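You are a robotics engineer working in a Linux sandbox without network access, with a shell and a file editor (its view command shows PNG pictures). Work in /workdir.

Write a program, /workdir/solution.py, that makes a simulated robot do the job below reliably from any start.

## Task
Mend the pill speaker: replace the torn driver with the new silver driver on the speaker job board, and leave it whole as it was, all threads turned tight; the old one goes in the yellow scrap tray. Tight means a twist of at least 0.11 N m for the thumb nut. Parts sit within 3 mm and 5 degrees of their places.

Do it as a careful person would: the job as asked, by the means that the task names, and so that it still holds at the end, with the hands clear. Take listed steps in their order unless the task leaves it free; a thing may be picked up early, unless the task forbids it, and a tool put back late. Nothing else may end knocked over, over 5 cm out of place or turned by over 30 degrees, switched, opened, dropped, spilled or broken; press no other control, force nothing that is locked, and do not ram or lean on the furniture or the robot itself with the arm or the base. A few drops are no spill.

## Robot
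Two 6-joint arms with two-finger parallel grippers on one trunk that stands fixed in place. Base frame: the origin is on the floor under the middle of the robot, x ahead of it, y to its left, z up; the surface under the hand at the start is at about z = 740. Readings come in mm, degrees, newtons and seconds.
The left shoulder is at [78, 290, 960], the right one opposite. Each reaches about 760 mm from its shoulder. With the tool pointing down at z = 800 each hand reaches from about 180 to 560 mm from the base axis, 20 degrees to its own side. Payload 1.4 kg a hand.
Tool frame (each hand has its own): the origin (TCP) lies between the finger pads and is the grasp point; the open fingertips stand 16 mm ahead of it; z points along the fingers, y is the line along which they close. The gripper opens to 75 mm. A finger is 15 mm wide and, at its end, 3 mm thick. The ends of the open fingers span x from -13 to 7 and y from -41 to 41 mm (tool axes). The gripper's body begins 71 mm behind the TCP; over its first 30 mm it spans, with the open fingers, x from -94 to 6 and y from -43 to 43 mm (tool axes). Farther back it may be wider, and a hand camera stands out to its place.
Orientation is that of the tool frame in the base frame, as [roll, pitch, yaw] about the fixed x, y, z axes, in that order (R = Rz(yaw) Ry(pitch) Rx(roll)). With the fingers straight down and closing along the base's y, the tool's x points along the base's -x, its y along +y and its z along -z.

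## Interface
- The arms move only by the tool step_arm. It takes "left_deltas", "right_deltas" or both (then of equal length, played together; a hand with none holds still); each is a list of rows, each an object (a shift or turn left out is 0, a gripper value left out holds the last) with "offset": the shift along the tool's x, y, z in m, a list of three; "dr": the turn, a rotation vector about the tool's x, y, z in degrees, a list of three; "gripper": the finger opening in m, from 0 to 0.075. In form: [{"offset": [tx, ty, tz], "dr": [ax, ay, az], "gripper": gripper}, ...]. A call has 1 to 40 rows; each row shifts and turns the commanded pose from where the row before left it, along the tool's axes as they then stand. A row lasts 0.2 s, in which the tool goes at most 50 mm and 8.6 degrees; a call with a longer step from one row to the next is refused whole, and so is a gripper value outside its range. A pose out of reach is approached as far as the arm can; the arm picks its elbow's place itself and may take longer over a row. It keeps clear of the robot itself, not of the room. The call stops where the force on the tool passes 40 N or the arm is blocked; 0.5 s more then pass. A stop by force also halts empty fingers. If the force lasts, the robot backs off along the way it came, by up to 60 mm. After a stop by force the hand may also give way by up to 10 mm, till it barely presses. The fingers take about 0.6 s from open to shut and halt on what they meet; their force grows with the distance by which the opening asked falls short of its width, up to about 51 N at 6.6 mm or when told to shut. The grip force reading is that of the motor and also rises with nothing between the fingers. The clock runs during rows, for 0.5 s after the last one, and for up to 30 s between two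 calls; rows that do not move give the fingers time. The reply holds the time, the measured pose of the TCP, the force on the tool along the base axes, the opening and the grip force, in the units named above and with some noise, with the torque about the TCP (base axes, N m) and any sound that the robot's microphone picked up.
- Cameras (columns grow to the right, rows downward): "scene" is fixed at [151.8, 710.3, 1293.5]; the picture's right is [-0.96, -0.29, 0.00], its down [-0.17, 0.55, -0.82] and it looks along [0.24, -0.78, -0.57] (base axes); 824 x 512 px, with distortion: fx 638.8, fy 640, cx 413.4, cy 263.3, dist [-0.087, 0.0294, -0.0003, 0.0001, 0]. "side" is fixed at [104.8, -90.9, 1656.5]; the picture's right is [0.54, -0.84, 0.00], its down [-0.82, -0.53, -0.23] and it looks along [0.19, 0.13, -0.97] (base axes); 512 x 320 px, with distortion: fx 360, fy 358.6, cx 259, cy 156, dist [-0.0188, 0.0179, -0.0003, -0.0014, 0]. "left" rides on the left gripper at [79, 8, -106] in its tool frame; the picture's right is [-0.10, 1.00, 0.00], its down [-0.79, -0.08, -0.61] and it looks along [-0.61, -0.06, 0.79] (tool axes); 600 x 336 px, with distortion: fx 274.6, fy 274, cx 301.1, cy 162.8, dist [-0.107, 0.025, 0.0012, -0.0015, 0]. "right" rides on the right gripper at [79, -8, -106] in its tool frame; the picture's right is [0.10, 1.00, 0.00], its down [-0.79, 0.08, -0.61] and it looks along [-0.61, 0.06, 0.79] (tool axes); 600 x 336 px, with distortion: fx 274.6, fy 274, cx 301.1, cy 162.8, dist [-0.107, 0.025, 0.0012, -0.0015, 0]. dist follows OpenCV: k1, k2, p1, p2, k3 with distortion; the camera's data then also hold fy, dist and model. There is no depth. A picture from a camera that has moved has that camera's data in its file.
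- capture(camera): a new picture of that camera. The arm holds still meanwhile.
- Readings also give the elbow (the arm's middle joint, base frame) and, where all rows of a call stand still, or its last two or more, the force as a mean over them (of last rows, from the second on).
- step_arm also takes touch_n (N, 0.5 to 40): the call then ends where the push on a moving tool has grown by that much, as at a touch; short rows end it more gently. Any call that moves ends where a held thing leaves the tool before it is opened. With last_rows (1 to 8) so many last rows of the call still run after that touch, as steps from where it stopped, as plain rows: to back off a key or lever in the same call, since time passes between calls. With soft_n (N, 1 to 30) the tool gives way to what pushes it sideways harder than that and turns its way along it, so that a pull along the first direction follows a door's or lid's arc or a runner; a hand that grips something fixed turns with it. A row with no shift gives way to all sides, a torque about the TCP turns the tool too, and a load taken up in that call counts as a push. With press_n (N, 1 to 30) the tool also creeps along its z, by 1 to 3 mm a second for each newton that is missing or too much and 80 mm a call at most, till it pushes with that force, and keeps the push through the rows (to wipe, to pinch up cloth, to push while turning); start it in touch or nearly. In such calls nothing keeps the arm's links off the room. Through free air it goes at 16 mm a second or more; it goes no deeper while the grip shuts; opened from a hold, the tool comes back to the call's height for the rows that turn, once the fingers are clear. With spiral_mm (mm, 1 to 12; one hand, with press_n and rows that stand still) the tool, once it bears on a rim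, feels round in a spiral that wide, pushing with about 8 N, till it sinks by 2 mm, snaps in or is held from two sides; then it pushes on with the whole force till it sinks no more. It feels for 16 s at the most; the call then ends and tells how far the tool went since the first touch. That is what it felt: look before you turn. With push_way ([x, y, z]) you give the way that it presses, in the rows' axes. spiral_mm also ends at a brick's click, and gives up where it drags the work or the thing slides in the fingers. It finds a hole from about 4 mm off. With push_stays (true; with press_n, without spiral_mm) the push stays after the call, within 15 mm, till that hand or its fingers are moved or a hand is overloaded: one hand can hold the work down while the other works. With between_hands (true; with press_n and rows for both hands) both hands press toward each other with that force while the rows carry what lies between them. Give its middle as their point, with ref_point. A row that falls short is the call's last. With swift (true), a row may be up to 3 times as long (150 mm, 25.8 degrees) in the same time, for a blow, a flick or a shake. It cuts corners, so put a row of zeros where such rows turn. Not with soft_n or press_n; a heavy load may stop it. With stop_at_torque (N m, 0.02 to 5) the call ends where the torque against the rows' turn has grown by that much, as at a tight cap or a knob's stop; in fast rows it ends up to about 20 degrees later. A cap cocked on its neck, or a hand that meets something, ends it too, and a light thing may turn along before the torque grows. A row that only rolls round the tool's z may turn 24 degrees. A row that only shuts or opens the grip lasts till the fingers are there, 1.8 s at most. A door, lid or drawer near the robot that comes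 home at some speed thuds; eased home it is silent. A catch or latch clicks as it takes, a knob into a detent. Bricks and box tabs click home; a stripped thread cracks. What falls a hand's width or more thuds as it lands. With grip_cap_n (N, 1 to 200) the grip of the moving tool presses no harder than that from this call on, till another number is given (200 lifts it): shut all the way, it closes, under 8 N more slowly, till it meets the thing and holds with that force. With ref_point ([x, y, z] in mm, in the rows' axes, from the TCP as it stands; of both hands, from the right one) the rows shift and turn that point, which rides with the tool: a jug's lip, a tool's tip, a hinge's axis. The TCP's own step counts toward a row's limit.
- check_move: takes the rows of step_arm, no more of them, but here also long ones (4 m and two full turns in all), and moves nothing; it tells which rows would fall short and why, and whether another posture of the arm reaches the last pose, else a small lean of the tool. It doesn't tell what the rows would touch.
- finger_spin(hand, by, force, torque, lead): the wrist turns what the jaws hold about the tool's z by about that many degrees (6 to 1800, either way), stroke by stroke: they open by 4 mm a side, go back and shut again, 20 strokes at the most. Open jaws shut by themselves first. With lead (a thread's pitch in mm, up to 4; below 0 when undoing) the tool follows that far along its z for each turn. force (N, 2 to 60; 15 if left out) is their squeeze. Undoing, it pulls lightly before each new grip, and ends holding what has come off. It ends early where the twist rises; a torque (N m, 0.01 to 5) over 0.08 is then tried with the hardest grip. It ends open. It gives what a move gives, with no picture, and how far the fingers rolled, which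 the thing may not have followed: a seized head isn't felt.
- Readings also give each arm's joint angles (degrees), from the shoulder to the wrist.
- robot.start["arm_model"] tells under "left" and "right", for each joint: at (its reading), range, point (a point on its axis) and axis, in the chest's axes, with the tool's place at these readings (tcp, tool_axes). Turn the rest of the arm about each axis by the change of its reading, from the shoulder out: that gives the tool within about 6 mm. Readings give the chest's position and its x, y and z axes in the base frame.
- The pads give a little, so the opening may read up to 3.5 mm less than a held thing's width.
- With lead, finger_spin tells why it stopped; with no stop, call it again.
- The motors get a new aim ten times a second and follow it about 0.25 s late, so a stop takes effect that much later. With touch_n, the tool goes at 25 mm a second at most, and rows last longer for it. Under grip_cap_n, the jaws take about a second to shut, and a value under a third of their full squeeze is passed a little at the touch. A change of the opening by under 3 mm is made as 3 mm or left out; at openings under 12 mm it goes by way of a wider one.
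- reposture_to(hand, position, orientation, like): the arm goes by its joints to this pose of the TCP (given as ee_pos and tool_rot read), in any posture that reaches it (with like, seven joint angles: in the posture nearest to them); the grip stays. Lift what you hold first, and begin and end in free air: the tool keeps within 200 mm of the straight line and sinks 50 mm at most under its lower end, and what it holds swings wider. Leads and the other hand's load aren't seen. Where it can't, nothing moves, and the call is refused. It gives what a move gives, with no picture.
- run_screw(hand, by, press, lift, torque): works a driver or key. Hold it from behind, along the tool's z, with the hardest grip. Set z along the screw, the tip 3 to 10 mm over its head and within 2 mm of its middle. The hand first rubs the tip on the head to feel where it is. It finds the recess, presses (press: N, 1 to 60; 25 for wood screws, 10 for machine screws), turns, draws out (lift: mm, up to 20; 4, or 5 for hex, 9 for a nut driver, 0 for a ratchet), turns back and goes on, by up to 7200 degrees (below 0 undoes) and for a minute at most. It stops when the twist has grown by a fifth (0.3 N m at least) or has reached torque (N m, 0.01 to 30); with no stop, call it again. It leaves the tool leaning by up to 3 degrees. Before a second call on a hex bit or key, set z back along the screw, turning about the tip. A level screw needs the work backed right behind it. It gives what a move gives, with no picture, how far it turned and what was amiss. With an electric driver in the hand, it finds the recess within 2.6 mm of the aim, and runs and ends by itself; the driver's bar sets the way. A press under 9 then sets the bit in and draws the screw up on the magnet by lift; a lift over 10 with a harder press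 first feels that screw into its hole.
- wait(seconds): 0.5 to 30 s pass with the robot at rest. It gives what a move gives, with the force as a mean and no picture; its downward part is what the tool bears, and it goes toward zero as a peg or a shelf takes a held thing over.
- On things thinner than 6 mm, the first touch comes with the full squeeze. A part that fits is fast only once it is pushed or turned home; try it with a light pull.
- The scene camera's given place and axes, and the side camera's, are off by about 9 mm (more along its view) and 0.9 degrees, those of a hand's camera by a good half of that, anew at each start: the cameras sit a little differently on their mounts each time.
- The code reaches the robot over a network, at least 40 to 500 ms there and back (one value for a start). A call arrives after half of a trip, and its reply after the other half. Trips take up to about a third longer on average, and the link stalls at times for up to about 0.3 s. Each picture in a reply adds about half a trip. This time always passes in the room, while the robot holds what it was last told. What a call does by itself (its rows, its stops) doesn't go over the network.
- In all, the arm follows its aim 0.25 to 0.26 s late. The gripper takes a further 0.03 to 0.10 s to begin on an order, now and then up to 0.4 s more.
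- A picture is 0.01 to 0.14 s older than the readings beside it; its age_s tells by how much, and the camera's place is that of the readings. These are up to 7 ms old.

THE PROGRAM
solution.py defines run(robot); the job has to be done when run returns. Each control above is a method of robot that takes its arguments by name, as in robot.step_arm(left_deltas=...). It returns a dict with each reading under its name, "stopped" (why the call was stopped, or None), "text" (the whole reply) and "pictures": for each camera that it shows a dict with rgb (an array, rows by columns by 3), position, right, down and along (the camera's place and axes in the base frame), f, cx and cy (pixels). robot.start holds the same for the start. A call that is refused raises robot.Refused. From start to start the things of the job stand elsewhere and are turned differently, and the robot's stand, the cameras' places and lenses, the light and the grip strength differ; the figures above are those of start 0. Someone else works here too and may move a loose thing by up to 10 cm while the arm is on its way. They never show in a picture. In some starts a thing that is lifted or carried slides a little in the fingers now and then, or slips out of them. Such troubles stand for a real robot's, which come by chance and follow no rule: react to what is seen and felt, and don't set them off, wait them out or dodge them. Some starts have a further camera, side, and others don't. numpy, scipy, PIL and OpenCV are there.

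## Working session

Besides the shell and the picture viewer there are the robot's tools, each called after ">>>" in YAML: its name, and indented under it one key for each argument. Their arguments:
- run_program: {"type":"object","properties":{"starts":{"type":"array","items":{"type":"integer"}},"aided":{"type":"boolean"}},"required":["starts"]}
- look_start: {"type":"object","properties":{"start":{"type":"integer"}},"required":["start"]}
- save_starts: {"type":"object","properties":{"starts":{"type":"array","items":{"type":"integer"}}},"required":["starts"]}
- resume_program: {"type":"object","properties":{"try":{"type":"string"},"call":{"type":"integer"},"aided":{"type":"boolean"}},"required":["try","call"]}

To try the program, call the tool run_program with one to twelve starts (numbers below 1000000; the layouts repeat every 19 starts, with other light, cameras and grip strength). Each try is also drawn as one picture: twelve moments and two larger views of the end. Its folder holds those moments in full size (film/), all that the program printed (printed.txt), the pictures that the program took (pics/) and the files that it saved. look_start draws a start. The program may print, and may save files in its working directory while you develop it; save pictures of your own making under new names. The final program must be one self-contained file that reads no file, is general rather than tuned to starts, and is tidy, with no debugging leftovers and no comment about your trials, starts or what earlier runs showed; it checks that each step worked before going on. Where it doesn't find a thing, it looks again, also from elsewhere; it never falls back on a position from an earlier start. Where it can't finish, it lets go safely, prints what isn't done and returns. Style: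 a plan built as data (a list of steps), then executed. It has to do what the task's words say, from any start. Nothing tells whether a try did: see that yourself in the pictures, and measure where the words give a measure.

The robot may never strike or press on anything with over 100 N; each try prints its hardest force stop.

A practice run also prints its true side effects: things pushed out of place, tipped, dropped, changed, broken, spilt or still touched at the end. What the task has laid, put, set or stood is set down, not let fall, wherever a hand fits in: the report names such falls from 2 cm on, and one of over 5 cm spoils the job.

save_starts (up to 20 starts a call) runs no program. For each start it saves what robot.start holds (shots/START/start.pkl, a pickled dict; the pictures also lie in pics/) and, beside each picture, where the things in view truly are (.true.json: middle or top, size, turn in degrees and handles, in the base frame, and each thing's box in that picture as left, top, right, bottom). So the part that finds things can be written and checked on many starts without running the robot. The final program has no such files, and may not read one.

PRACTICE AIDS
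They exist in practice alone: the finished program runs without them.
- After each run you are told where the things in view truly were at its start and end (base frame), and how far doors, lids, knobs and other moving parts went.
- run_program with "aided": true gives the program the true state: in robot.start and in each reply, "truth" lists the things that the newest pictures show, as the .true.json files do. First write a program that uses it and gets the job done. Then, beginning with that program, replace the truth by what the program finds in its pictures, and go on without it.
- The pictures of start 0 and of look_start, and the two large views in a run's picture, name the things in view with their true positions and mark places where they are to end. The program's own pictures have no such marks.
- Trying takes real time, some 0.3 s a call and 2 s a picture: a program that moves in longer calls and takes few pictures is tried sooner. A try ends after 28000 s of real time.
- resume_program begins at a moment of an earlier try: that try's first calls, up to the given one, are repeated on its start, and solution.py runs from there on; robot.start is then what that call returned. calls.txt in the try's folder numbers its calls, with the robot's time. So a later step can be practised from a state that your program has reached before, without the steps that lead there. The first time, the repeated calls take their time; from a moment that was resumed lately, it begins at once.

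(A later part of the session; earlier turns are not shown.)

>>> run_program:
  starts: [58,65,69,73,57,59,60,62,63,66,67,70]
  aided: true

```text
start 58: the program ran to its end; ended at 1416 s after 672 calls; force stops 0; side effects: none; picture: runs/081_start58/film.png
truly, at the start (base frame, mm): pill speaker housing middle [526.0, 89.0, 776.0], turned -63.0 degrees; silver driver middle [494.0, 327.0, 762.0], turned -148.0 degrees; pill speaker grille middle [526.0, 89.0, 790.0], turned -63.0 degrees; yellow scrap tray top [521.0, -138.0, 753.0], turned 90.0 degrees; parts rest middle [368.0, 98.0, 756.0], turned -90.0 degrees; speaker job board middle [463.0, 97.0, 744.0], turned -90.0 degrees; solder reel middle [331.0, -290.0, 754.0], turned -85.0 degrees; scrap tray middle [521.0, -138.0, 759.0], turned -90.0 degrees; solder reel middle [331.0, -376.0, 754.0], turned -94.0 degrees; flux tin middle [331.0, -460.0, 755.0], turned -90.0 degrees; wooden caddy middle [571.0, -380.0, 762.0], turned -90.0 degrees
truly, at the end (base frame, mm): pill speaker housing middle [523.0, 93.0, 776.0], turned -62.0 degrees; silver driver middle [501.0, 136.0, 775.0], turned -63.0 degrees; pill speaker grille middle [523.0, 93.0, 790.0], turned -62.0 degrees; torn driver middle [520.0, -133.0, 766.0], turned -90.0 degrees; yellow scrap tray top [521.0, -138.0, 753.0], turned 90.0 degrees; solder reel middle [331.0, -290.0, 754.0], turned -85.0 degrees; solder reel middle [331.0, -376.0, 754.0], turned -94.0 degrees; flux tin middle [331.0, -460.0, 755.0], turned -90.0 degrees; parts rest middle [362.0, 100.0, 756.0], turned -91.0 degrees; speaker job board middle [463.0, 97.0, 744.0], turned -90.0 degrees; scrap tray middle [521.0, -138.0, 759.0], turned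 -90.0 degrees; wooden caddy middle [571.0, -380.0, 762.0], turned -90.0 degrees
DONE call 672 t 1416.0

start 65: the program ran to its end; ended at 1477 s after 621 calls; force stops 0; side effects: none; picture: runs/081_start65/film.png
truly, at the start (base frame, mm): pill speaker housing middle [415.0, 34.0, 776.0], turned -79.0 degrees; silver driver middle [354.0, 247.0, 762.0], turned 63.0 degrees; pill speaker grille middle [415.0, 34.0, 790.0], turned -79.0 degrees; yellow scrap tray top [250.0, -116.0, 753.0], turned 54.0 degrees; scrap tray middle [250.0, -116.0, 759.0], turned -126.0 degrees; speaker job board middle [312.0, -7.0, 744.0], turned -89.0 degrees; parts rest middle [217.0, -8.0, 756.0], turned -89.0 degrees; speaker leaflet middle [613.0, -61.0, 873.0], turned -95.0 degrees; blue cloth middle [597.0, 334.0, 762.0], its own corners [[616.0, 272.0, 741.0], [536.0, 241.0, 758.0], [568.0, 397.0, 741.0], [738.0, 289.0, 760.0]], 19% lying open
truly, at the end (base frame, mm): pill speaker housing middle [414.0, 37.0, 776.0], turned -79.0 degrees; silver driver middle [405.0, 84.0, 775.0], turned 102.0 degrees; pill speaker grille middle [414.0, 37.0, 790.0], turned -79.0 degrees; torn driver middle [256.0, -114.0, 766.0], turned -156.0 degrees; yellow scrap tray top [251.0, -116.0, 753.0], turned 54.0 degrees; solder reel middle [181.0, -390.0, 754.0], turned -85.0 degrees; solder reel middle [181.0, -476.0, 754.0], turned -94.0 degrees; scrap tray middle [251.0, -116.0, 759.0], turned -126.0 degrees; wooden caddy middle [421.0, -480.0, 762.0], turned -90.0 degrees; parts rest middle [217.0, -8.0, 756.0], turned -89.0 degrees; blue cloth middle [597.0, 334.0, 762.0], its own corners [[616.0, 272.0, 741.0], [536.0, 241.0, 758.0], [568.0,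 397.0, 741.0], [738.0, 289.0, 760.0]], 19% lying open; speaker job board middle [312.0, -7.0, 744.0], turned -89.0 degrees; speaker leaflet middle [613.0, -61.0, 873.0], turned -95.0 degrees
DONE call 621 t 1477.0

start 69: the program ran to its end; ended at 1446 s after 706 calls; force stops 0; side effects: none; picture: runs/081_start69/film.png
truly, at the start (base frame, mm): pill speaker housing middle [467.0, 119.0, 776.0], turned -84.0 degrees; silver driver middle [528.0, 341.0, 762.0], turned 135.0 degrees; pill speaker grille middle [467.0, 119.0, 790.0], turned -84.0 degrees; yellow scrap tray top [366.0, -2.0, 753.0], turned -88.0 degrees; parts rest middle [307.0, 147.0, 756.0], turned -87.0 degrees; speaker job board middle [402.0, 151.0, 744.0], turned -87.0 degrees; scrap tray middle [366.0, -2.0, 759.0], turned 92.0 degrees; solder reel middle [281.0, -240.0, 754.0], turned -85.0 degrees; solder reel middle [281.0, -326.0, 754.0], turned -94.0 degrees; flux tin middle [281.0, -410.0, 755.0], turned -90.0 degrees; speaker leaflet middle [714.0, 136.0, 873.0], turned -90.0 degrees; wooden caddy middle [521.0, -330.0, 762.0], turned -90.0 degrees
truly, at the end (base frame, mm): pill speaker housing middle [440.0, 161.0, 776.0], turned -86.0 degrees; silver driver middle [533.0, 334.0, 766.0], turned 129.0 degrees; silver driver middle [444.0, 113.0, 775.0], turned -86.0 degrees; driver gasket middle [362.0, -119.0, 751.0], turned -162.0 degrees; clamp plate middle [515.0, 166.0, 755.0], turned -88.0 degrees; thumb nut middle [323.0, 431.0, 754.0], turned 51.0 degrees; thumb nut middle [327.0, 237.0, 754.0], turned -19.0 degrees; pill speaker grille middle [389.0, 370.0, 768.0], turned 32.0 degrees; torn driver middle [365.0, -6.0, 766.0], turned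 -89.0 degrees; yellow scrap tray top [366.0, -2.0, 753.0], turned -88.0 degrees; solder reel middle [281.0, -326.0, 754.0], turned -94.0 degrees; solder reel middle [281.0, -240.0, 754.0], turned -85.0 degrees; flux tin middle [281.0, -410.0, 755.0], turned -90.0 degrees; speaker job board middle [403.0, 151.0, 744.0], turned -87.0 degrees; parts rest middle [308.0, 147.0, 756.0], turned -87.0 degrees; speaker leaflet middle [714.0, 136.0, 873.0], turned -90.0 degrees
    trouble: the left arm stopped in row 6 (left hand): the held thing left the tool
    trouble: the left arm stopped in row 8 (left hand): the held thing left the tool
    trouble: the new driver isn't where it was
    trouble: the new driver isn't where it was
    trouble: the new driver isn't where it was
    trouble: the new driver isn't where it was
    trouble: the new driver isn't where it was
FAILED at 11 put the new driver in call 706

start 73: the program ran to its end; ended at 1447 s after 742 calls; force stops 0; side effects: none; picture: runs/081_start73/film.png
truly, at the start (base frame, mm): pill speaker housing middle [273.0, 263.0, 776.0], turned -83.0 degrees; silver driver middle [367.0, 139.0, 762.0], turned -5.0 degrees; pill speaker grille middle [273.0, 263.0, 790.0], turned -83.0 degrees; yellow scrap tray top [412.0, -80.0, 753.0], turned 53.0 degrees; parts rest middle [246.0, 87.0, 756.0], turned -89.0 degrees; speaker job board middle [341.0, 88.0, 744.0], turned -89.0 degrees; scrap tray middle [412.0, -80.0, 759.0], turned -127.0 degrees; solder reel middle [231.0, -290.0, 754.0], turned -85.0 degrees; blue cloth middle [647.0, 434.0, 762.0], its own corners [[666.0, 372.0, 741.0], [586.0, 341.0, 758.0], [618.0, 497.0, 741.0], [788.0, 389.0, 760.0]], 19% lying open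; speaker leaflet middle [653.0, 75.0, 873.0], turned -90.0 degrees
truly, at the end (base frame, mm): pill speaker housing middle [270.0, 258.0, 776.0], turned -83.0 degrees; silver driver middle [264.0, 305.0, 775.0], turned -82.0 degrees; pill speaker grille middle [270.0, 258.0, 790.0], turned -83.0 degrees; torn driver middle [415.0, -75.0, 766.0], turned 53.0 degrees; yellow scrap tray top [412.0, -80.0, 753.0], turned 53.0 degrees; solder reel middle [231.0, -290.0, 754.0], turned -85.0 degrees; solder reel middle [231.0, -376.0, 754.0], turned -94.0 degrees; flux tin middle [231.0, -460.0, 755.0], turned -90.0 degrees; wooden caddy middle [471.0, -380.0, 762.0], turned -90.0 degrees; parts rest middle [246.0, 87.0, 756.0], turned -89.0 degrees; speaker job board middle [341.0, 88.0, 744.0], turned -89.0 degrees; scrap tray middle [412.0, -80.0, 759.0], turned -127.0 degrees; blue cloth middle [647.0, 434.0, 762.0], its own corners [[666.0, 372.0, 741.0], [586.0, 341.0, 758.0], [618.0, 497.0, 741.0], [788.0, 389.0, 760.0]], 19% lying open
    trouble: the grille isn't where it was
DONE call 742 t 1446.6

start 57: the program ran to its end; ended at 1478 s after 768 calls; force stops 0; side effects: none; picture: runs/081_start57/film.png
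truly, at the start (base frame, mm): pill speaker housing middle [405.0, 91.0, 776.0], turned -109.0 degrees; silver driver middle [323.0, 259.0, 762.0], turned -83.0 degrees; pill speaker grille middle [405.0, 91.0, 790.0], turned -109.0 degrees; yellow scrap tray top [291.0, -118.0, 753.0], turned 148.0 degrees; speaker job board middle [315.0, 46.0, 744.0], turned -89.0 degrees; parts rest middle [220.0, 44.0, 756.0], turned -89.0 degrees; scrap tray middle [291.0, -118.0, 759.0], turned -32.0 degrees; speaker leaflet middle [612.0, 62.0, 873.0], turned -90.0 degrees; solder reel middle [181.0, -340.0, 754.0], turned -85.0 degrees; blue cloth middle [597.0, 384.0, 762.0], its own corners [[616.0, 322.0, 741.0], [536.0, 292.0, 758.0], [568.0, 447.0, 741.0], [738.0, 339.0, 760.0]], 19% lying open
truly, at the end (base frame, mm): pill speaker housing middle [395.0, 94.0, 776.0], turned -110.0 degrees; silver driver middle [411.0, 139.0, 774.0], turned -110.0 degrees; pill speaker grille middle [395.0, 94.0, 790.0], turned -110.0 degrees; torn driver middle [293.0, -115.0, 766.0], turned -153.0 degrees; yellow scrap tray top [292.0, -118.0, 753.0], turned 148.0 degrees; solder reel middle [181.0, -340.0, 754.0], turned -85.0 degrees; solder reel middle [181.0, -426.0, 754.0], turned -94.0 degrees; wooden caddy middle [421.0, -430.0, 762.0], turned -90.0 degrees; scrap tray middle [292.0, -118.0, 759.0], turned -32.0 degrees; parts rest middle [220.0, 44.0, 756.0], turned -89.0 degrees; speaker job board middle [315.0, 46.0, 744.0], turned -89.0 degrees; blue cloth middle [597.0, 384.0, 762.0], its own corners [[616.0, 322.0, 741.0], [536.0, 292.0, 758.0], [568.0, 447.0, 741.0], [738.0, 339.0, 760.0]], 19% lying open; speaker leaflet middle [612.0, 62.0, 873.0], turned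 -90.0 degrees
    trouble: the left arm stopped in row 14 (left hand): the held thing left the tool
DONE call 768 t 1478.0

start 59: the program ran to its end; ended at 1456 s after 656 calls; force stops 0; side effects: none; picture: runs/081_start59/film.png
truly, at the start (base frame, mm): pill speaker housing middle [447.0, 82.0, 776.0], turned -104.0 degrees; silver driver middle [299.0, 217.0, 762.0], turned -39.0 degrees; pill speaker grille middle [447.0, 82.0, 790.0], turned -104.0 degrees; yellow scrap tray top [454.0, -115.0, 753.0], turned -135.0 degrees; parts rest middle [264.0, 46.0, 756.0], turned -92.0 degrees; speaker job board middle [359.0, 43.0, 744.0], turned -92.0 degrees; scrap tray middle [454.0, -115.0, 759.0], turned 45.0 degrees; solder reel middle [231.0, -340.0, 754.0], turned -85.0 degrees; blue cloth middle [647.0, 384.0, 762.0], its own corners [[666.0, 322.0, 741.0], [586.0, 292.0, 758.0], [618.0, 447.0, 741.0], [788.0, 339.0, 760.0]], 19% lying open; speaker leaflet middle [677.0, 7.0, 873.0], turned -92.0 degrees; solder reel middle [231.0, -426.0, 754.0], turned -94.0 degrees
truly, at the end (base frame, mm): pill speaker housing middle [447.0, 83.0, 776.0], turned -104.0 degrees; silver driver middle [458.0, 129.0, 775.0], turned 166.0 degrees; pill speaker grille middle [447.0, 83.0, 790.0], turned -104.0 degrees; torn driver middle [456.0, -125.0, 766.0], turned -75.0 degrees; yellow scrap tray top [454.0, -115.0, 753.0], turned -135.0 degrees; solder reel middle [231.0, -340.0, 754.0], turned -85.0 degrees; solder reel middle [231.0, -426.0, 754.0], turned -94.0 degrees; flux tin middle [231.0, -510.0, 755.0], turned -90.0 degrees; wooden caddy middle [471.0, -430.0, 762.0], turned -90.0 degrees; parts rest middle [264.0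, 46.0, 756.0], turned -92.0 degrees; scrap tray middle [454.0, -115.0, 759.0], turned 45.0 degrees; speaker job board middle [359.0, 43.0, 744.0], turned -92.0 degrees; blue cloth middle [647.0, 384.0, 762.0], its own corners [[666.0, 322.0, 741.0], [586.0, 292.0, 758.0], [618.0, 447.0, 741.0], [788.0, 339.0, 760.0]], 19% lying open
DONE call 656 t 1455.8

start 60: the program ran to its end; ended at 1520 s after 753 calls; force stops 0; side effects: none; picture: runs/081_start60/film.png
truly, at the start (base frame, mm): pill speaker housing middle [501.0, 98.0, 776.0], turned -69.0 degrees; silver driver middle [461.0, 424.0, 762.0], turned -14.0 degrees; pill speaker grille middle [501.0, 98.0, 790.0], turned -69.0 degrees; yellow scrap tray top [509.0, -87.0, 753.0], turned 89.0 degrees; parts rest middle [358.0, 151.0, 756.0], turned -91.0 degrees; speaker job board middle [453.0, 149.0, 744.0], turned -91.0 degrees; solder reel middle [331.0, -240.0, 754.0], turned -85.0 degrees; scrap tray middle [509.0, -87.0, 759.0], turned -91.0 degrees; solder reel middle [331.0, -326.0, 754.0], turned -94.0 degrees; flux tin middle [331.0, -410.0, 755.0], turned -90.0 degrees
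truly, at the end (base frame, mm): pill speaker housing middle [486.0, 115.0, 776.0], turned -76.0 degrees; silver driver middle [474.0, 161.0, 775.0], turned 14.0 degrees; pill speaker grille middle [486.0, 115.0, 790.0], turned -76.0 degrees; torn driver middle [512.0, -93.0, 766.0], turned 119.0 degrees; yellow scrap tray top [510.0, -87.0, 753.0], turned 89.0 degrees; solder reel middle [331.0, -326.0, 754.0], turned -94.0 degrees; solder reel middle [331.0, -240.0, 754.0], turned -85.0 degrees; flux tin middle [331.0, -410.0, 755.0], turned -90.0 degrees; parts rest middle [358.0, 151.0, 756.0], turned -91.0 degrees; speaker job board middle [453.0, 149.0, 744.0], turned -91.0 degrees; wooden caddy middle [571.0, -330.0, 762.0], turned -90.0 degrees; scrap tray middle [510.0, -87.0, 759.0], turned -91.0 degrees
    trouble: the new driver isn't where it was
    trouble: the left arm stopped in row 7 (left hand): the held thing left the tool
DONE call 753 t 1519.5

start 62: the program ran to its end; ended at 1379 s after 609 calls; force stops 0; side effects: none; picture: runs/081_start62/film.png
truly, at the start (base frame, mm): pill speaker housing middle [450.0, 127.0, 776.0], turned -66.0 degrees; silver driver middle [466.0, 360.0, 762.0], turned 80.0 degrees; pill speaker grille middle [450.0, 127.0, 790.0], turned -66.0 degrees; yellow scrap tray top [420.0, -82.0, 753.0], turned 91.0 degrees; scrap tray middle [420.0, -82.0, 759.0], turned -89.0 degrees; parts rest middle [261.0, 150.0, 756.0], turned -89.0 degrees; solder reel middle [231.0, -240.0, 754.0], turned -85.0 degrees; speaker job board middle [356.0, 152.0, 744.0], turned -89.0 degrees; solder reel middle [231.0, -326.0, 754.0], turned -94.0 degrees; wooden caddy middle [471.0, -330.0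, 762.0], turned -90.0 degrees; flux tin middle [231.0, -410.0, 755.0], turned -90.0 degrees; speaker leaflet middle [684.0, 19.0, 873.0], turned -91.0 degrees
truly, at the end (base frame, mm): pill speaker housing middle [452.0, 129.0, 776.0], turned -65.0 degrees; silver driver middle [432.0, 173.0, 775.0], turned 25.0 degrees; pill speaker grille middle [452.0, 129.0, 790.0], turned -65.0 degrees; torn driver middle [419.0, -79.0, 766.0], turned -149.0 degrees; yellow scrap tray top [421.0, -82.0, 753.0], turned 91.0 degrees; solder reel middle [231.0, -326.0, 754.0], turned -94.0 degrees; flux tin middle [231.0, -410.0, 755.0], turned -90.0 degrees; solder reel middle [231.0, -240.0, 754.0], turned -85.0 degrees; parts rest middle [261.0, 150.0, 756.0], turned -89.0 degrees; speaker job board middle [356.0, 152.0, 744.0], turned -89.0 degrees; wooden caddy middle [471.0, -330.0, 762.0], turned -90.0 degrees; scrap tray middle [421.0, -82.0, 759.0], turned -89.0 degrees
DONE call 609 t 1379.0

start 63: the program ran to its end; ended at 1507 s after 605 calls; force stops 0; side effects: none; picture: runs/081_start63/film.png
truly, at the start (base frame, mm): pill speaker housing middle [521.0, 153.0, 776.0], turned -102.0 degrees; silver driver middle [417.0, 238.0, 762.0], turned -165.0 degrees; pill speaker grille middle [521.0, 153.0, 790.0], turned -102.0 degrees; yellow scrap tray top [521.0, -95.0, 753.0], turned 90.0 degrees; parts rest middle [366.0, 140.0, 756.0], turned -90.0 degrees; speaker job board middle [461.0, 140.0, 744.0], turned -90.0 degrees; solder reel middle [331.0, -240.0, 754.0], turned -85.0 degrees; scrap tray middle [521.0, -95.0, 759.0], turned -90.0 degrees; solder reel middle [331.0, -326.0, 754.0], turned -94.0 degrees; flux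 tin middle [331.0, -410.0, 755.0], turned -90.0 degrees
truly, at the end (base frame, mm): pill speaker housing middle [516.0, 154.0, 776.0], turned -101.0 degrees; silver driver middle [525.0, 201.0, 775.0], turned 169.0 degrees; pill speaker grille middle [516.0, 154.0, 790.0], turned -101.0 degrees; torn driver middle [520.0, -98.0, 766.0], turned 120.0 degrees; yellow scrap tray top [521.0, -95.0, 753.0], turned 90.0 degrees; solder reel middle [331.0, -326.0, 754.0], turned -94.0 degrees; solder reel middle [331.0, -240.0, 754.0], turned -85.0 degrees; flux tin middle [331.0, -410.0, 755.0], turned -90.0 degrees; parts rest middle [366.0, 140.0, 756.0], turned -90.0 degrees; speaker job board middle [461.0, 140.0, 744.0], turned -90.0 degrees; wooden caddy middle [571.0, -330.0, 762.0], turned -90.0 degrees; scrap tray middle [521.0, -95.0, 759.0], turned -90.0 degrees
DONE call 605 t 1506.8

start 66: the program ran to its end; ended at 1781 s after 995 calls; force stops 0; side effects: none; picture: runs/081_start66/film.png
truly, at the start (base frame, mm): pill speaker housing middle [418.0, 62.0, 776.0], turned -98.0 degrees; silver driver middle [407.0, 256.0, 762.0], turned 23.0 degrees; pill speaker grille middle [418.0, 62.0, 790.0], turned -98.0 degrees; yellow scrap tray top [266.0, -34.0, 753.0], turned 62.0 degrees; scrap tray middle [266.0, -34.0, 759.0], turned -118.0 degrees; speaker job board middle [308.0, 98.0, 744.0], turned -92.0 degrees; parts rest middle [213.0, 102.0, 756.0], turned -92.0 degrees; solder reel middle [181.0, -290.0, 754.0], turned -85.0 degrees; solder reel middle [181.0, -376.0, 754.0], turned -94.0 degrees; speaker leaflet middle [629.0, 17.0, 873.0], turned -91.0 degrees; wooden caddy middle [421.0, -380.0, 762.0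], turned -90.0 degrees; flux tin middle [181.0, -460.0, 755.0], turned -90.0 degrees
truly, at the end (base frame, mm): pill speaker housing middle [416.0, 61.0, 776.0], turned -98.0 degrees; silver driver middle [423.0, 108.0, 774.0], turned 82.0 degrees; pill speaker grille middle [416.0, 61.0, 790.0], turned -98.0 degrees; torn driver middle [264.0, -39.0, 766.0], turned 126.0 degrees; yellow scrap tray top [260.0, -33.0, 753.0], turned 66.0 degrees; solder reel middle [181.0, -290.0, 754.0], turned -85.0 degrees; solder reel middle [181.0, -376.0, 754.0], turned -94.0 degrees; flux tin middle [181.0, -460.0, 755.0], turned -90.0 degrees; wooden caddy middle [421.0, -380.0, 762.0], turned -90.0 degrees; parts rest middle [213.0, 102.0, 756.0], turned -92.0 degrees; speaker job board middle [308.0, 98.0, 744.0], turned -92.0 degrees; scrap tray middle [260.0, -33.0, 759.0], turned -114.0 degrees; blue cloth middle [597.0, 434.0, 762.0], its own corners [[616.0, 372.0, 741.0], [536.0, 341.0, 758.0], [568.0, 497.0, 741.0], [738.0, 389.0, 760.0]], 19% lying open
    trouble: the left arm stopped in row 11 (left hand): the held thing left the tool
    trouble: the first nut doesn't get tight
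DONE call 995 t 1781.4

start 67: the program ran to its end; ended at 1173 s after 618 calls; force stops 0; side effects: pill gasket is still touched; picture: runs/081_start67/film.png
truly, at the start (base frame, mm): pill speaker housing middle [416.0, 349.0, 776.0], turned -94.0 degrees; silver driver middle [577.0, 414.0, 762.0], turned -157.0 degrees; pill speaker grille middle [416.0, 349.0, 790.0], turned -94.0 degrees; yellow scrap tray top [558.0, 112.0, 753.0], turned -45.0 degrees; parts rest middle [369.0, 158.0, 756.0], turned -89.0 degrees; speaker job board middle [464.0, 159.0, 744.0], turned -89.0 degrees; solder reel middle [331.0, -240.0, 754.0], turned -85.0 degrees; scrap tray middle [558.0, 112.0, 759.0], turned 135.0 degrees; solder reel middle [331.0, -326.0, 754.0], turned -94.0 degrees
truly, at the end (base frame, mm): pill speaker housing middle [369.0, 14.0, 776.0], turned -117.0 degrees; silver driver middle [391.0, 57.0, 775.0], turned 152.0 degrees; silver driver middle [348.0, -28.0, 775.0], turned -117.0 degrees; driver gasket middle [370.0, 15.0, 787.0], turned -117.0 degrees; clamp plate middle [462.0, 124.0, 777.0], turned -91.0 degrees; thumb nut middle [355.0, 248.0, 754.0], turned 10.0 degrees; thumb nut middle [334.0, 308.0, 754.0], turned -69.0 degrees; pill speaker grille middle [440.0, 293.0, 768.0], turned -59.0 degrees; torn driver middle [553.0, 108.0, 766.0], turned -135.0 degrees; yellow scrap tray top [558.0, 112.0, 753.0], turned -45.0 degrees; parts rest middle [369.0, 158.0, 756.0], turned -89.0 degrees; speaker job board middle [464.0, 159.0, 744.0], turned -89.0 degrees; solder reel middle [331.0, -326.0, 754.0], turned -94.0 degrees; scrap tray middle [558.0, 112.0, 759.0], turned 135.0 degrees; solder reel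 middle [331.0, -240.0, 754.0], turned -85.0 degrees; flux tin middle [331.0, -410.0, 755.0], turned -90.0 degrees
    trouble: the left arm stopped in row 16 (left hand): the held thing left the tool
    trouble: the fingers missed the plate
    trouble: the fingers missed the plate
    trouble: the fingers missed the plate
    trouble: the fingers missed the plate
    trouble: the fingers missed the plate
FAILED at 13 put the clamp plate back call 618

start 70: the program ran to its end; ended at 1504 s after 656 calls; force stops 0; side effects: none; picture: runs/081_start70/film.png
truly, at the start (base frame, mm): pill speaker housing middle [408.0, 74.0, 776.0], turned -95.0 degrees; silver driver middle [418.0, 285.0, 762.0], turned 111.0 degrees; pill speaker grille middle [408.0, 74.0, 790.0], turned -95.0 degrees; yellow scrap tray top [287.0, -31.0, 753.0], turned -94.0 degrees; scrap tray middle [287.0, -31.0, 759.0], turned 86.0 degrees; parts rest middle [214.0, 90.0, 756.0], turned -91.0 degrees; speaker job board middle [309.0, 88.0, 744.0], turned -91.0 degrees; solder reel middle [181.0, -290.0, 754.0], turned -85.0 degrees; solder reel middle [181.0, -376.0, 754.0], turned -94.0 degrees; speaker leaflet middle [628.0, 59.0, 873.0], turned -90.0 degrees; wooden caddy middle [421.0, -380.0, 762.0], turned -90.0 degrees
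truly, at the end (base frame, mm): pill speaker housing middle [406.0, 72.0, 776.0], turned -96.0 degrees; silver driver middle [412.0, 119.0, 775.0], turned 175.0 degrees; pill speaker grille middle [406.0, 72.0, 790.0], turned -96.0 degrees; torn driver middle [289.0, -34.0, 766.0], turned 86.0 degrees; yellow scrap tray top [287.0, -31.0, 753.0], turned -94.0 degrees; solder reel middle [181.0, -290.0, 754.0], turned -85.0 degrees; solder reel middle [181.0, -376.0, 754.0], turned -94.0 degrees; flux tin middle [181.0, -460.0, 755.0], turned -90.0 degrees; wooden caddy middle [421.0, -380.0, 762.0], turned -90.0 degrees; parts rest middle [214.0, 90.0, 756.0], turned -91.0 degrees; speaker job board middle [309.0, 88.0, 744.0], turned -91.0 degrees; scrap tray middle [287.0, -31.0, 759.0], turned 86.0 degrees; blue cloth middle [597.0, 434.0, 762.0], its own corners [[616.0, 372.0, 741.0], [536.0, 341.0, 758.0], [568.0, 497.0, 741.0], [738.0, 389.0, 760.0]], 19% lying open
DONE call 656 t 1504.0
```

```bash
cd /workdir; grep -n TROUBLE runs/081_start*/log.txt | cut -c1-230 | head -40; grep -h wiggle runs/081_start*/log.txt | tr -s ' ' | tr '\n' ';'
```

```text
runs/081_start57/log.txt:265:   TROUBLE the left arm stopped in row 14 (left hand): the held thing left the tool  @ put_in:2012/screw:1929/stroke:1838/send:2184/send:665
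runs/081_start60/log.txt:171:   TROUBLE the new driver isn't where it was  @ put_in:2015/fit:1715/fetch:1648/pick:1562/see:1265
runs/081_start60/log.txt:209:   TROUBLE the left arm stopped in row 7 (left hand): the held thing left the tool  @ fit:1715/fetch:1648/pick:1585/rise:735/move:684/send:2184/send:665
runs/081_start66/log.txt:273:   TROUBLE the left arm stopped in row 11 (left hand): the held thing left the tool  @ put_in:2012/screw:1929/stroke:1838/send:2184/send:665
runs/081_start66/log.txt:326:   TROUBLE the first nut doesn't get tight  @ _run_code:88/<module>:75/put_in:2012/screw:1937
runs/081_start67/log.txt:205:   TROUBLE the left arm stopped in row 16 (left hand): the held thing left the tool  @ fit:1717/insert:1692/travel:951/cross:972/move:684/send:2184/send:665
runs/081_start67/log.txt:227:   TROUBLE the fingers missed the plate  @ put_in:2015/fit:1715/fetch:1648/pick:1577/close_on:1591
runs/081_start67/log.txt:251:   TROUBLE the fingers missed the plate  @ put_in:2015/fit:1715/fetch:1648/pick:1577/close_on:1591
runs/081_start67/log.txt:275:   TROUBLE the fingers missed the plate  @ put_in:2015/fit:1715/fetch:1648/pick:1577/close_on:1591
runs/081_start67/log.txt:299:   TROUBLE the fingers missed the plate  @ put_in:2015/fit:1715/fetch:1648/pick:1577/close_on:1591
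runs/081_start67/log.txt:323:   TROUBLE the fingers missed the plate  @ put_in:2015/fit:1715/fetch:1648/pick:1577/close_on:1591
runs/081_start69/log.txt:154:   TROUBLE the left arm stopped in row 6 (left hand): the held thing left the tool  @ scrap:2005/put:1609/travel:951/cross:972/move:684/send:2184/send:665
runs/081_start69/log.txt:202:   TROUBLE the left arm stopped in row 8 (left hand): the held thing left the tool  @ fit:1717/insert:1692/travel:951/cross:972/move:684/send:2184/send:665
runs/081_start69/log.txt:227:   TROUBLE the new driver isn't where it was  @ put_in:2015/fit:1715/fetch:1648/pick:1562/see:1265
runs/081_start69/log.txt:255:   TROUBLE the new driver isn't where it was  @ put_in:2015/fit:1715/fetch:1648/pick:1562/see:1265
runs/081_start69/log.txt:282:   TROUBLE the new driver isn't where it was  @ put_in:2015/fit:1715/fetch:1648/pick:1562/see:1265
runs/081_start69/log.txt:309:   TROUBLE the new driver isn't where it was  @ put_in:2015/fit:1715/fetch:1648/pick:1562/see:1265
runs/081_start69/log.txt:336:   TROUBLE the new driver isn't where it was  @ put_in:2015/fit:1715/fetch:1648/pick:1562/see:1265
runs/081_start73/log.txt:295:   TROUBLE the grille isn't where it was  @ put_in:2015/fit:1715/fetch:1648/pick:1562/see:1265
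 c378 wiggle h 14.8 7.3 2.6; c401 wiggle h 11.4 5.1 -0.5; c401 wiggle h 17.5 11.2 1.2; c426 wiggle h 13.7 6.2 -0.5; c453 wiggle h 3.0 0.1 -0.0; c514 wiggle h 2.6 0.3 0.1; c387 wiggle h 19.5 13.2 9.7; c398 wiggle h 20.1 14.7 10.3; c411 wiggle h 20.0 16.4 9.8; c424 wiggle h 19.6 15.2 3.6; c448 wiggle h 12.3 4.8 -0.4; c528 wiggle h 16.7 11.8 1.9; c551 wiggle h 11.9 5.9 -0.6; c575 wiggle h 2.9 -1.5 -1.5; c372 wiggle h 20.1 11.0 3.0; c398 wiggle h 12.5 5.7 0.7; c426 wiggle h 4.6 0.1 0.1; c490 wiggle h 2.7 -0.8 -0.9; c385 wiggle h 17.0 9.7 2.4; c412 wiggle h 12.2 4.7 -0.3; c440 wiggle h 4.8 0.1 0.1; c397 wiggle h 20.3 12.5 3.9; c425 wiggle h 11.8 4.6 -0.0; c382 wiggle h 19.5 11.2 2.2; c406 wiggle h 11.3 2.3 0.8; c430 wiggle h 3.5 4.1 3.3; c442 wiggle h 2.3 -0.9 -0.9; c534 wiggle h 2.9 3.5 3.4; c375 wiggle h 19.4 13.8 1.3; c403 wiggle h 19.0 15.6 8.7; c419 wiggle h 19.3 14.1 8.9; c434 wiggle h 20.7 18.9 9.8; c449 wiggle h 18.4 14.0 2.3; c474 wiggle h 11.9 4.9 -0.4; c355 wiggle h 18.5 11.5 9.3; c371 wiggle h 18.3 13.3 8.3; c384 wiggle h 17.4 11.1 1.7; c409 wiggle h 12.5 5.4 -0.2;
```

```bash
cd /workdir && cat src/70_job.py src/55_plan.py src/50_bench.py
```

```text
# ---------------------------------------------------------------- the job

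class Job(Hands):
    """The steps. Each goes on from whatever state it finds, so that it can be tried again."""

    def learn_cameras(self):
        for arm in self.arms:
            if arm.mount is arm.given_mount:
                self.learn_camera(arm)
                self.park(arm)

    def get_ready(self):
        """Have the speaker at a good place, and both arms calibrated."""
        if self.origin is None:
            self.origin = self.speaker.pose
        if self.place is None or effort(self.place, self.speaker.pose[None])[0] > 0.45:
            place = self.choose_place()
            if effort(place, self.speaker.pose[None])[0] > 0.05:
                self.carry_speaker(place)
            self.place = self.speaker.pose
        first, second = sorted(self.arms, key=lambda arm: not arm.learned)
        if not second.learned:
            self.place, self.horizon = None, self.horizon - 15      # should this fail, a nearer place is next
            self.learn_arms((first, VIEWPOINTS[:5]), (second, VIEWPOINTS), (first, VIEWPOINTS[4:]))
            self.place = self.speaker.pose
            self.survey()
        if self.reallot() < -10:
            self.place = None
            raise Trouble("there is no room for the parts")

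    def take_out(self, part):
        if part.seated or self.housed(part):
            self.get_ready()
            if part.seated and part is self.grille:
                arm = self.pull_grille()
            elif part.seated and part.round:
                arm = self.unscrew(part)
            else:
                way = self.resting_place(part, self.takers(part), self.givers(part))
                if way is None:
                    raise Trouble(f"there is no room for the {part.name}")
                self.pick(part, way)
                arm = way.arm
            self.set_aside(arm)

    def in_tray(self, part):
        return not part.seated and (abs(placed(inv(self.tray.pose), part.pose[:3, 3])[:2]) < [34, 27]).all()

    def scrap(self, part):
        if not self.in_tray(part):
            if part.seated:
                self.get_ready()
            way = self.fetch(part)
            self.put(way.arm, way.pose, self.tray)
        if not self.in_tray(part):
            raise Trouble(f"the {part.name} isn't in the tray")

    def put_in(self, part):
        self.get_ready()
        if part.round:
            self.screw(part)
        else:
            if not (part.seated or self.sits(part)):
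                self.fit(part)
            part.seated = True
            self.settle(part)
        if part is self.grille:
            self.press_home()

    def put_back(self):
        """Stand the speaker where it was found, or as near to that as there is room."""
        places, room = self.spots(self.speaker, self.blocks(self.speaker))
        places = np.vstack([self.origin[None], places[effort(self.origin, places) < 1.5]])
        free = self.room(placed_all(places, self.speaker.spine()[0]), self.blocks(self.speaker)) > 32
        costs = effort(self.origin, places) + 9 * ~(free & (self.carries(places)[1] > -10))
        if effort(self.origin, self.speaker.pose[None])[0] > costs.min() + 0.3:
            self.carry_speaker(places[costs.argmin()])

    def stand_clear(self):
        for arm in self.arms:
            self.park(arm)

    def free_hands(self):
        """Set down what the hands still hold, and take them off the work."""
        for arm in self.arms:
            part = arm.part
            arm.load[:] = 0
            arm.reset()
            if part is not None:
                arm.grip(0, part.force)
                if arm.width < part.across - 6:
                    part.pose, part.held, arm.part = self.where(part), None, None
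                else:
                    arm.load[2] = part.weight
            elif not arm.parked:
                arm.grip(min(75, arm.width + 14))
        for arm in self.arms:
            if arm.pose[2, 3] < GRILLE_TOP + 25:
                arm.rise(25 if arm.part else GRILLE_TOP + 30 - arm.pose[2, 3], free=False)
        for arm in self.arms:
            if arm.part is not None:
                self.set_aside(arm)

    def regroup(self):
        """After a trouble: free the hands, and see anew where everything is."""
        self.free_hands()
        if self.origin is not None:
            for part in reversed(self.loose()):
                if part is not self.tray and self.search(part) and part.seat is not None and part.edges and not part.round:
                    part.seated = self.sits(part)
            self.survey()

    def attempt(self, action, *arguments, tries=6):
        for count in range(tries):
            try:
                if count:
                    self.regroup()
                action(self, *arguments)
                return True
            except (Trouble, self.robot.Refused, ValueError, cv2.error) as trouble:
                print(f"    trouble: {trouble}")
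        return False


PLAN = [
    ("find where the cameras sit on the hands", Job.learn_cameras),
    ("find the speaker", Job.find_speaker),
    ("find the board, the tray and the new driver", Job.survey),
    ("bring the speaker within reach of both arms", Job.get_ready),
    ("pull the grille off", Job.take_out, "grille"),
    ("unscrew the first thumb nut", Job.take_out, "first nut"),
    ("unscrew the second thumb nut", Job.take_out, "second nut"),
    ("take the clamp plate out", Job.take_out, "plate"),
    ("take the gasket out", Job.take_out, "gasket"),
    ("see which driver is torn", Job.tell_drivers_apart),
    ("put the torn driver into the scrap tray", Job.scrap, "torn driver"),
    ("put the new driver in", Job.put_in, "new driver"),
    ("put the gasket back", Job.put_in, "gasket"),
    ("put the clamp plate back", Job.put_in, "plate"),
    ("screw the second thumb nut tight", Job.put_in, "second nut"),
    ("screw the first thumb nut tight", Job.put_in, "first nut"),
    ("see that the second thumb nut is still tight", Job.put_in, "second nut"),
    ("press the grille on", Job.put_in, "grille"),
    ("stand the speaker where it was", Job.put_back),
    ("take the hands clear", Job.stand_clear),
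]


def run(robot):
    job = Job(robot)
    for index, (words, action, *names) in enumerate(PLAN):
        print(words)
        if not job.attempt(action, *[job.parts[name] for name in names]):
            job.attempt(Job.free_hands, tries=1)
            job.attempt(Job.stand_clear, tries=1)
            print("not done: " + "; ".join(step[0] for step in PLAN[index:]))
            return
    print("the speaker is mended")


# ---------------------------------------------------------------- choosing places, arms and grasps

Way = namedtuple("Way", "ease arm grasp pose jaws", defaults=[None])     # jaws: width and opening, if not as usual
# The two hands at the grille, in the speaker's frame: as close together as they can be, and farther apart.
STANCES = [(hand_at(-38 - 3 * k, 0, 18, 0, 30), hand_at(40 + 3 * k, 0, 51, 180, 49 + 2 * k)) for k in range(4)]
(HOLD, PULL), HOLD_OUT, PULL_OUT = STANCES[0], at(-35, 0, 65), at(30, 0, 40)


def effort(start, poses):
    """What a carry from a pose to each of some poses costs, in units of ease."""
    return norm(poses[:, :2, 3] - start[:2, 3], axis=1) / 80 + abs(wrapped(yaw_of(poses) - yaw_of(start))) / 60


class Planner(Eyes):
    """Where the speaker is worked on, where its parts wait, and which hand takes them how."""

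    def __init__(self, robot):
        super().__init__(robot)
        self.pending = [self.parts[name] for name in ("grille", "gasket", "plate", "torn driver", "new driver",
                                                      "first nut", "second nut")]     # these may yet need a spot
        self.horizon = 655      # so far from its shoulder, an arm can still look into the grille's holes

    def spots(self, part, blocks):
        """The free poses for a part on the board, and the room round each."""
        (pose, half), step = self.board, 15 if part.long else 20
        grid = np.meshgrid(*(np.arange(-size, size, step) for size in half), np.arange(0, 360, 15 if part.long else 30))
        poses, (spine, radius) = pose @ at(grid[0].ravel(), grid[1].ravel(), 0, grid[2].ravel()), part.spine()
        points = placed_all(poses, spine)
        room = np.minimum(self.room(points, blocks) - radius, self.inside(points).min(-1) - radius + 12)
        return poses[room > 4], room[room > 4]

    def ways(self, part, poses, host=None):
        """For each arm and grasp that can hold a part at one of the poses, in a host or on the board: the best."""
        blocks, housed, found = self.blocks(part, host), host is self.speaker, {}
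        for arm in [self.worker] if housed else self.arms:
            for heading in part.headings:
                for lean in (0,) if housed else (0, 15, 28):
                    grasp = part.grasp(heading, lean)
                    ease = self.reach(arm, poses @ grasp, blocks, part.opening, part.hover) - lean / 4
                    if housed and "driver" in part.name:
                        ease[abs(wrapped(heading_of(poses @ grasp) - yaw_of(host.pose), 180)) > 45] = -90
                    if ease.max() > -10:
                        found[arm.side, heading, lean] = Way(ease.max(), arm, grasp, poses[ease.argmax()])
        return found

    def takers(self, part):
        """The ways of taking a part from where it is."""
        if part is self.grille and part.seated:
            _, holder, frame = self.pull()
            return {"pull": Way(EASY, holder.other, inv(self.where(part)) @ frame @ PULL, None)}
        return self.ways(part, self.where(part)[None], self.speaker if self.housed(part) else None)

    def givers(self, part):
        """The ways of bringing a part to where it belongs in the end."""
        if part.name == "torn driver":
            return self.ways(part, self.tray.pose @ at(z=4, yaw=np.arange(0, 360, 30)), self.tray)
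        seat = self.parts["torn driver"].seat if part.seat is None else part.seat
        turns = [0] if part.long else np.arange(0, 360, 90)
        return self.ways(part, self.speaker.pose @ seat @ at(yaw=turns), self.speaker)

    def resting_place(self, part, takers, givers, kept=True):
        """The best spot that one of the takers reaches and one of the givers too, as a way; None if there is none.

        With kept, it stays off the spots that are kept for other parts."""
        blocks = self.blocks(part, kept=kept)
        spots, room = self.spots(part, blocks)
        if not (len(spots) and takers and givers):
            return None
        tables = {}
        for key, way in {**takers, **givers}.items():
            tables[key] = self.reach(way.arm, spots @ way.grasp, blocks, part.opening, part.hover)
        there, onward = (np.array([np.minimum(way.ease, tables[key]) for key, way in ways.items()])
                         for ways in (takers, givers))
        ease = np.minimum(room, np.minimum(there.max(0), onward.max(0)))
        costs = effort(self.where(part), spots) + (0 if part.spot is None else effort(part.spot, spots).clip(0, 1.5))
        best = (ease + (room.clip(0, 45) + there.max(0) + onward.max(0)) / 8 - costs).argmax()
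        way = list(takers.values())[there[:, best].argmax()]
        return way._replace(ease=ease[best], pose=spots[best]) if ease[best] > -10 else None

    def last_resort(self, part, givers):
        """A way of taking a part that lies badly, by any handle, leaning more and closer to things; or None."""
        blocks, leans = self.blocks(part, self.housed(part) and self.speaker, unseen=False), np.arange(-24, 37, 12)
        found = []
        for arm, (heading, along, across) in product(self.arms, part.handles()):
            grasps = np.array([part.grasp(heading, lean, along) for lean in leans])
            tools = self.where(part) @ grasps
            eases = self.reach(arm, tools, blocks, across + 13, part.hover)
            eases -= (abs(along) + abs(leans) + 200 * abs(tools[:, 2, 1])) / 15
            found.append(Way(eases.max(), arm, grasps[eases.argmax()], None, (across, across + 13)))
        return next((way for way in sorted(found, key=lambda way: -way.ease) if way.ease > -30
                     and self.resting_place(part, {"odd": way._replace(ease=EASY)}, givers, False)), None)

    @staticmethod
    def direct(takers, givers):
        """The best way that both takes a part and brings it to its place, or None."""
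        shared = [way._replace(ease=min(way.ease, takers[key].ease)) for key, way in givers.items() if key in takers]
        return max(shared, key=lambda way: way.ease, default=None)

    def allot(self, order):
        """Keep a spot for each part that will need one, in that order; returns the ease of the tightest."""
        routes = [(part, self.takers(part), self.givers(part)) for part in order]
        for _ in range(2):
            eases = [EASY]
            for part, takers, givers in routes:
                way = self.direct(takers, givers) if "driver" in part.name else None
                if way is None or way.ease < 6:
                    way = self.resting_place(part, takers, givers)
                    part.spot = None if way is None else way.pose
                    eases.append(-90 if way is None else way.ease if part.long else way.ease + 10)
                else:
                    part.spot = None
            if min(eases) >= EASY - 2 or min(eases) < -10:
                break
        return min(eases)

    def keep_spots(self, spots=None):
        for part in self.pending:
            part.spot = spots and spots[part.name]

    def kept_spots(self):
        return {part.name: part.spot for part in self.pending}

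    def reallot(self):
        """See that the kept spots still do, else allot them anew in other orders; returns the ease of the tightest."""
        long, small = ([part for part in self.pending if part.long == kind] for kind in (True, False))
        results = [(self.allot(self.pending), self.kept_spots())]
        for order in permutations(long):
            if results[-1][0] > 6:
                break
            self.keep_spots()
            results.append((self.allot([*order, *small]), self.kept_spots()))
        ease, spots = max(results, key=lambda result: result[0])
        self.keep_spots(spots)
        return ease

    def pulls(self, places):
        """For either arm as the holder: the ease of drawing the grille off at each place, and the frames for it."""
        blocks = self.blocks(self.speaker)
        for holder in self.arms:
            frames = places @ at(yaw=180 * (places[:, 1, 0] * holder.sign > 0))
            eases = [self.reach(holder, frames @ HOLD, blocks), self.reach(holder, frames @ HOLD_OUT @ HOLD, blocks) + 6,
                     self.reach(holder.other, frames @ PULL, blocks, hover=60),
                     self.reach(holder.other, frames @ PULL_OUT @ PULL, blocks) + 6]
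            yield np.min(eases, 0), holder, frames

    def pull(self):
        options = [(ease[0], holder, frames[0]) for ease, holder, frames in self.pulls(self.speaker.pose[None])]
        return max(options, key=lambda option: (option[0] > 0) * (30 * (option[1] is self.holder) + option[0]))

    def carries(self, places):
        """For each place, the best way of carrying the speaker there, and its ease."""
        speaker, blocks = self.speaker, self.blocks(self.speaker)
        ways = [way for way in self.takers(speaker).values() if way.arm.learned]
        table = np.array([np.minimum(way.ease, self.reach(way.arm, places @ way.grasp, blocks, hover=speaker.hover))
                          for way in ways] + [np.full(len(places), -90)])
        return [(ways + [None])[index] for index in table.argmax(0)], table.max(0)

    def choose_place(self):
        """Choose the place for the speaker, the arm that works in it, and the spots for its parts."""
        start, blocks = self.speaker.pose, self.blocks(self.speaker)
        places, room = self.spots(self.speaker, blocks)
        near = abs(wrapped(yaw_of(places) - yaw_of(start))) < 70
        places, room = np.vstack([start[None], places[near]]), np.r_[EASY, room[near]]
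        costs = effort(start, places) + 3 * (np.arange(len(places)) > 0)
        room[1:] = np.minimum(room[1:], self.carries(places[1:])[1] + 12)
        for arm in (arm for arm in self.arms if not arm.learned):
            room = np.minimum(room, (self.horizon - norm(places[:, :2, 3] - arm.chain.points[0, :2], axis=1)) / 2)
        studs = placed_all(places, np.array([[x, 0, 63] for x in STUDS])).reshape(-1, 3)
        pulls = [(ease, holder) for ease, holder, _ in self.pulls(places)] if self.grille in self.pending else [(EASY, None)]
        options = []
        for worker in self.arms:
            sweeps = self.reach(worker, hand_at(*studs.T, worker.bearing(studs)), blocks, 36, 47).reshape(-1, 2).min(1)
            for ease, holder in pulls:
                ease = np.minimum(np.minimum(room, sweeps), ease)
                options += [(ease[k] - costs[k], ease[k], k, worker, holder) for k in np.nonzero(ease > 3)[0]]
        tried = []
        for bound, ease, k, self.worker, self.holder in sorted(options, key=lambda option: -option[0]):
            if len(tried) == 14 or tried and bound < max(item[0] for item in tried) + 1:
                break
            if not any(effort(place, places[k:k + 1])[0] < 0.6 and roles == (self.worker, self.holder)
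                       for _, place, roles, _ in tried):
                self.speaker.pose = places[k]
                self.keep_spots()
                ease = min(ease, self.allot(self.pending))
                tried.append((ease - costs[k], places[k], (self.worker, self.holder), self.kept_spots()))
        self.speaker.pose = start
        if not tried:
            raise Trouble("there is no room to work on the speaker")
        _, place, (self.worker, self.holder), spots = max(tried, key=lambda item: item[0])
        self.keep_spots(spots)
        return place


# ---------------------------------------------------------------- the bench, and moving over it

SHELF_X = 182                       # the robot's own base plate stands out over the bench this far
BODY = [(at(), (SHELF_X + 10, 600), 868), (at(78, 290), (60, 60), 1100), (at(78, -290), (60, 60), 1100)]
HOME = (270, 320, 960)
EASY = 20                           # so many mm or joint degrees to spare are enough


def placed_all(poses, points):
    return points @ np.swapaxes(poses[..., :3, :3], -1, -2) + poses[..., None, :3, 3]


def hand_points(opening):
    """The corners of the fingers, the gripper's body, its camera and the wrist, in the tool frame."""
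    finger = np.array([[6, 3, 16], [-6, 3, 16], [5, 8, -12], [-25, 7, -6], [-49, 12, -32], [5, 22, -47]])
    side = np.vstack([finger + [0, opening / 2, 0], [[-94, 43, -71], [6, 55, -71], [100, 22, -95], [-44, 40, -190]]])
    return np.vstack([side, side * [1, -1, 1], [[0, 0, 16], [-49, 0, -32]]])


def beside(points, block):
    """How far points are from a block (pose, half length and width, top), seen from above."""
    pose, half, _ = block
    return norm((abs((points[..., :2] - pose[:2, 3]) @ pose[:2, :2]) - half).clip(0), axis=-1)


class Bench:
    """The two arms, and what is known of the things before them."""

    def __init__(self, robot):
        self.robot = robot
        self.left, self.right = self.arms = Arm(robot, "left"), Arm(robot, "right")
        self.left.other, self.right.other = self.right, self.left
        self.parts, self.clutter, self.surroundings = make_parts(), [], []
        self.speaker, self.grille, self.tray = (self.parts[name] for name in ("speaker", "grille", "tray"))
        self.board = self.worker = self.holder = self.place = self.origin = None
        self.sightings, self.stands, self.barred = [], [], []

    def where(self, part):
        if part.held is not None:
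            return next(arm for arm in self.arms if arm.part is part).pose @ part.held
        return self.where(self.speaker) @ part.seat if part.seated else part.pose

    def loose(self):
        return [part for part in self.parts.values() if not part.seated and part.held is None and part.pose is not None]

    def housed(self, part):
        """Whether a part is in or on the housing."""
        spot = placed(inv(self.speaker.pose), self.where(part)[:3, 3])
        return part is not self.speaker and abs(spot[0]) < 115 and abs(spot[1]) < 29

    def blocks(self, *skip, kept=False, unseen=True):
        """What stands on the board; with kept, also the spots kept for parts; with unseen, what may stand round it."""
        things = [(part, part.pose) for part in self.loose() if not (self.speaker in skip and self.housed(part))]
        if kept:
            things += [(part, part.spot) for part in self.parts.values() if part.spot is not None]
        return BODY + self.clutter + self.surroundings * unseen + [
            (pose, np.array(part.size[:2]) / 2, pose[2, 3] + part.size[2]) for part, pose in things if part not in skip]

    @staticmethod
    def room(points, blocks):
        """The least clearance of each set of points; being above a block counts threefold."""
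        return np.min([np.maximum(beside(points, block), 3 * (points[..., 2] - block[2])).min(-1)
                       for block in blocks], 0)

    def reach(self, arm, tools, blocks, opening=75, hover=0):
        """What a hand has to spare at each tool pose: in its joints, round it, and for its camera's sight."""
        other = (at(HOME[0], -arm.sign * HOME[1]), (110, 80), 2000)
        ease = np.minimum(EASY, 2 * (placed_all(tools, arm.given_mount[None, :3, 3])[:, 0, 0] - SHELF_X + 12))
        ease = np.minimum(ease, arm.sign * placed_all(tools, WRIST[None])[:, 0, 1] + HOME[1] - 165)
        ease[abs(wrapped(heading_of(tools) - arm.bearing(tools[:, :3, 3]))) > 125] = -90
        ease[(hand_points(opening) @ tools[:, 2, :3].T).min(0) + tools[:, 2, 3] < BOARD - 3] = -90
        for pose in (pose for side, pose in self.barred if side == arm.side):
            near = norm(tools[:, :2, 3] - pose[:2, 3], axis=1) + abs(wrapped(heading_of(tools) - heading_of(pose))) < 45
            ease[near] = np.minimum(ease[near], 1)
        for measure in (lambda poses: self.room(placed_all(poses, hand_points(opening)), blocks + [other]),
                        lambda poses: arm.solve(poses)[1], lambda poses: arm.solve(raised(poses, hover))[1] + 6):
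            good = ease >= 0
            if good.any():
                ease[good] = np.minimum(ease[good], measure(tools[good]))
        return np.where(ease > 0, ease, -90)

    def travel(self, arm, goal, grip=None):
        """Take a hand to a pose, with the other one out of the way."""
        if arm.other.part is None:
            self.park(arm.other)
        self.cross(arm, goal, grip)

    def cross(self, arm, goal, grip=None):
        """Go to a pose over all that is in the way; what is carried stays as low as it can."""
        if arm.unsure:
            arm.reset()
        part, body = arm.part, hand_points(75)
        speed, margin = (45, 30) if part is None else (20, 12)
        if part is not None:
            length, width, _ = part.size
            under = [[x, y, -part.sag] for x in np.linspace(-length / 2, length / 2, 7) for y in (-width / 2, width / 2)]
            body = np.vstack([body, placed(part.held, under)])
        poses = np.array([arm.pose] + arm.line(arm.pose, goal, speed))
        for _ in range(2):
            points = placed_all(poses, body)
            floor = np.full(points.shape[:2], BOARD + (-4 if part is self.speaker else 18))
            for block in self.blocks():
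                floor = np.where(beside(points, block) < 20, np.maximum(floor, block[2]), floor)
            lifts = ndi.maximum_filter1d((floor + margin - points[..., 2]).max(1).clip(0), 3)
            poses = arm.drawn_in(raised(poses, lifts))
        try:
            arm.move(*poses, *arm.drawn_in(goal[None]), speed=speed * 1.2, grip=grip, free=part is not self.speaker)
        except Blocked:
            self.barred.append((arm.side, goal))
            raise

    def park(self, arm):
        if not arm.parked:
            self.cross(arm, hand_at(HOME[0], arm.sign * HOME[1], HOME[2]))
            arm.parked = True

    @staticmethod
    def pushes(joints, forces):
        """The arguments of step_arm for both hands to push with forces, at joints; both are given by arm."""
        rows = {arm.side + "_deltas": arm.pushing(joints[arm], force) for arm, force in forces.items()}
        length = max(map(len, rows.values())) + 2
        return {name: part + [STILL] * (length - len(part)) for name, part in rows.items()}

    def push_both(self, joints, forces):
        """Push with both hands at once; returns what was heard."""
        reply = self.left.call(self.robot.step_arm, **self.pushes(joints, forces))
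        heard = reply["text"].partition("heard: ")[2].partition("\n")[0]
        if reply["stopped"] and "pop" not in heard:
            raise Trouble(f"the arms {reply['stopped'].split(';')[0]}")
        return heard

    def keep_clear(self, joints, forces):
        """Whether the arms' aims would keep clear of each other in such a push."""
        aims = self.left.aim, self.right.aim
        text = self.robot.check_move(**self.pushes(joints, forces))["text"]
        self.left.aim, self.right.aim = aims
        return "other arm" not in text
```

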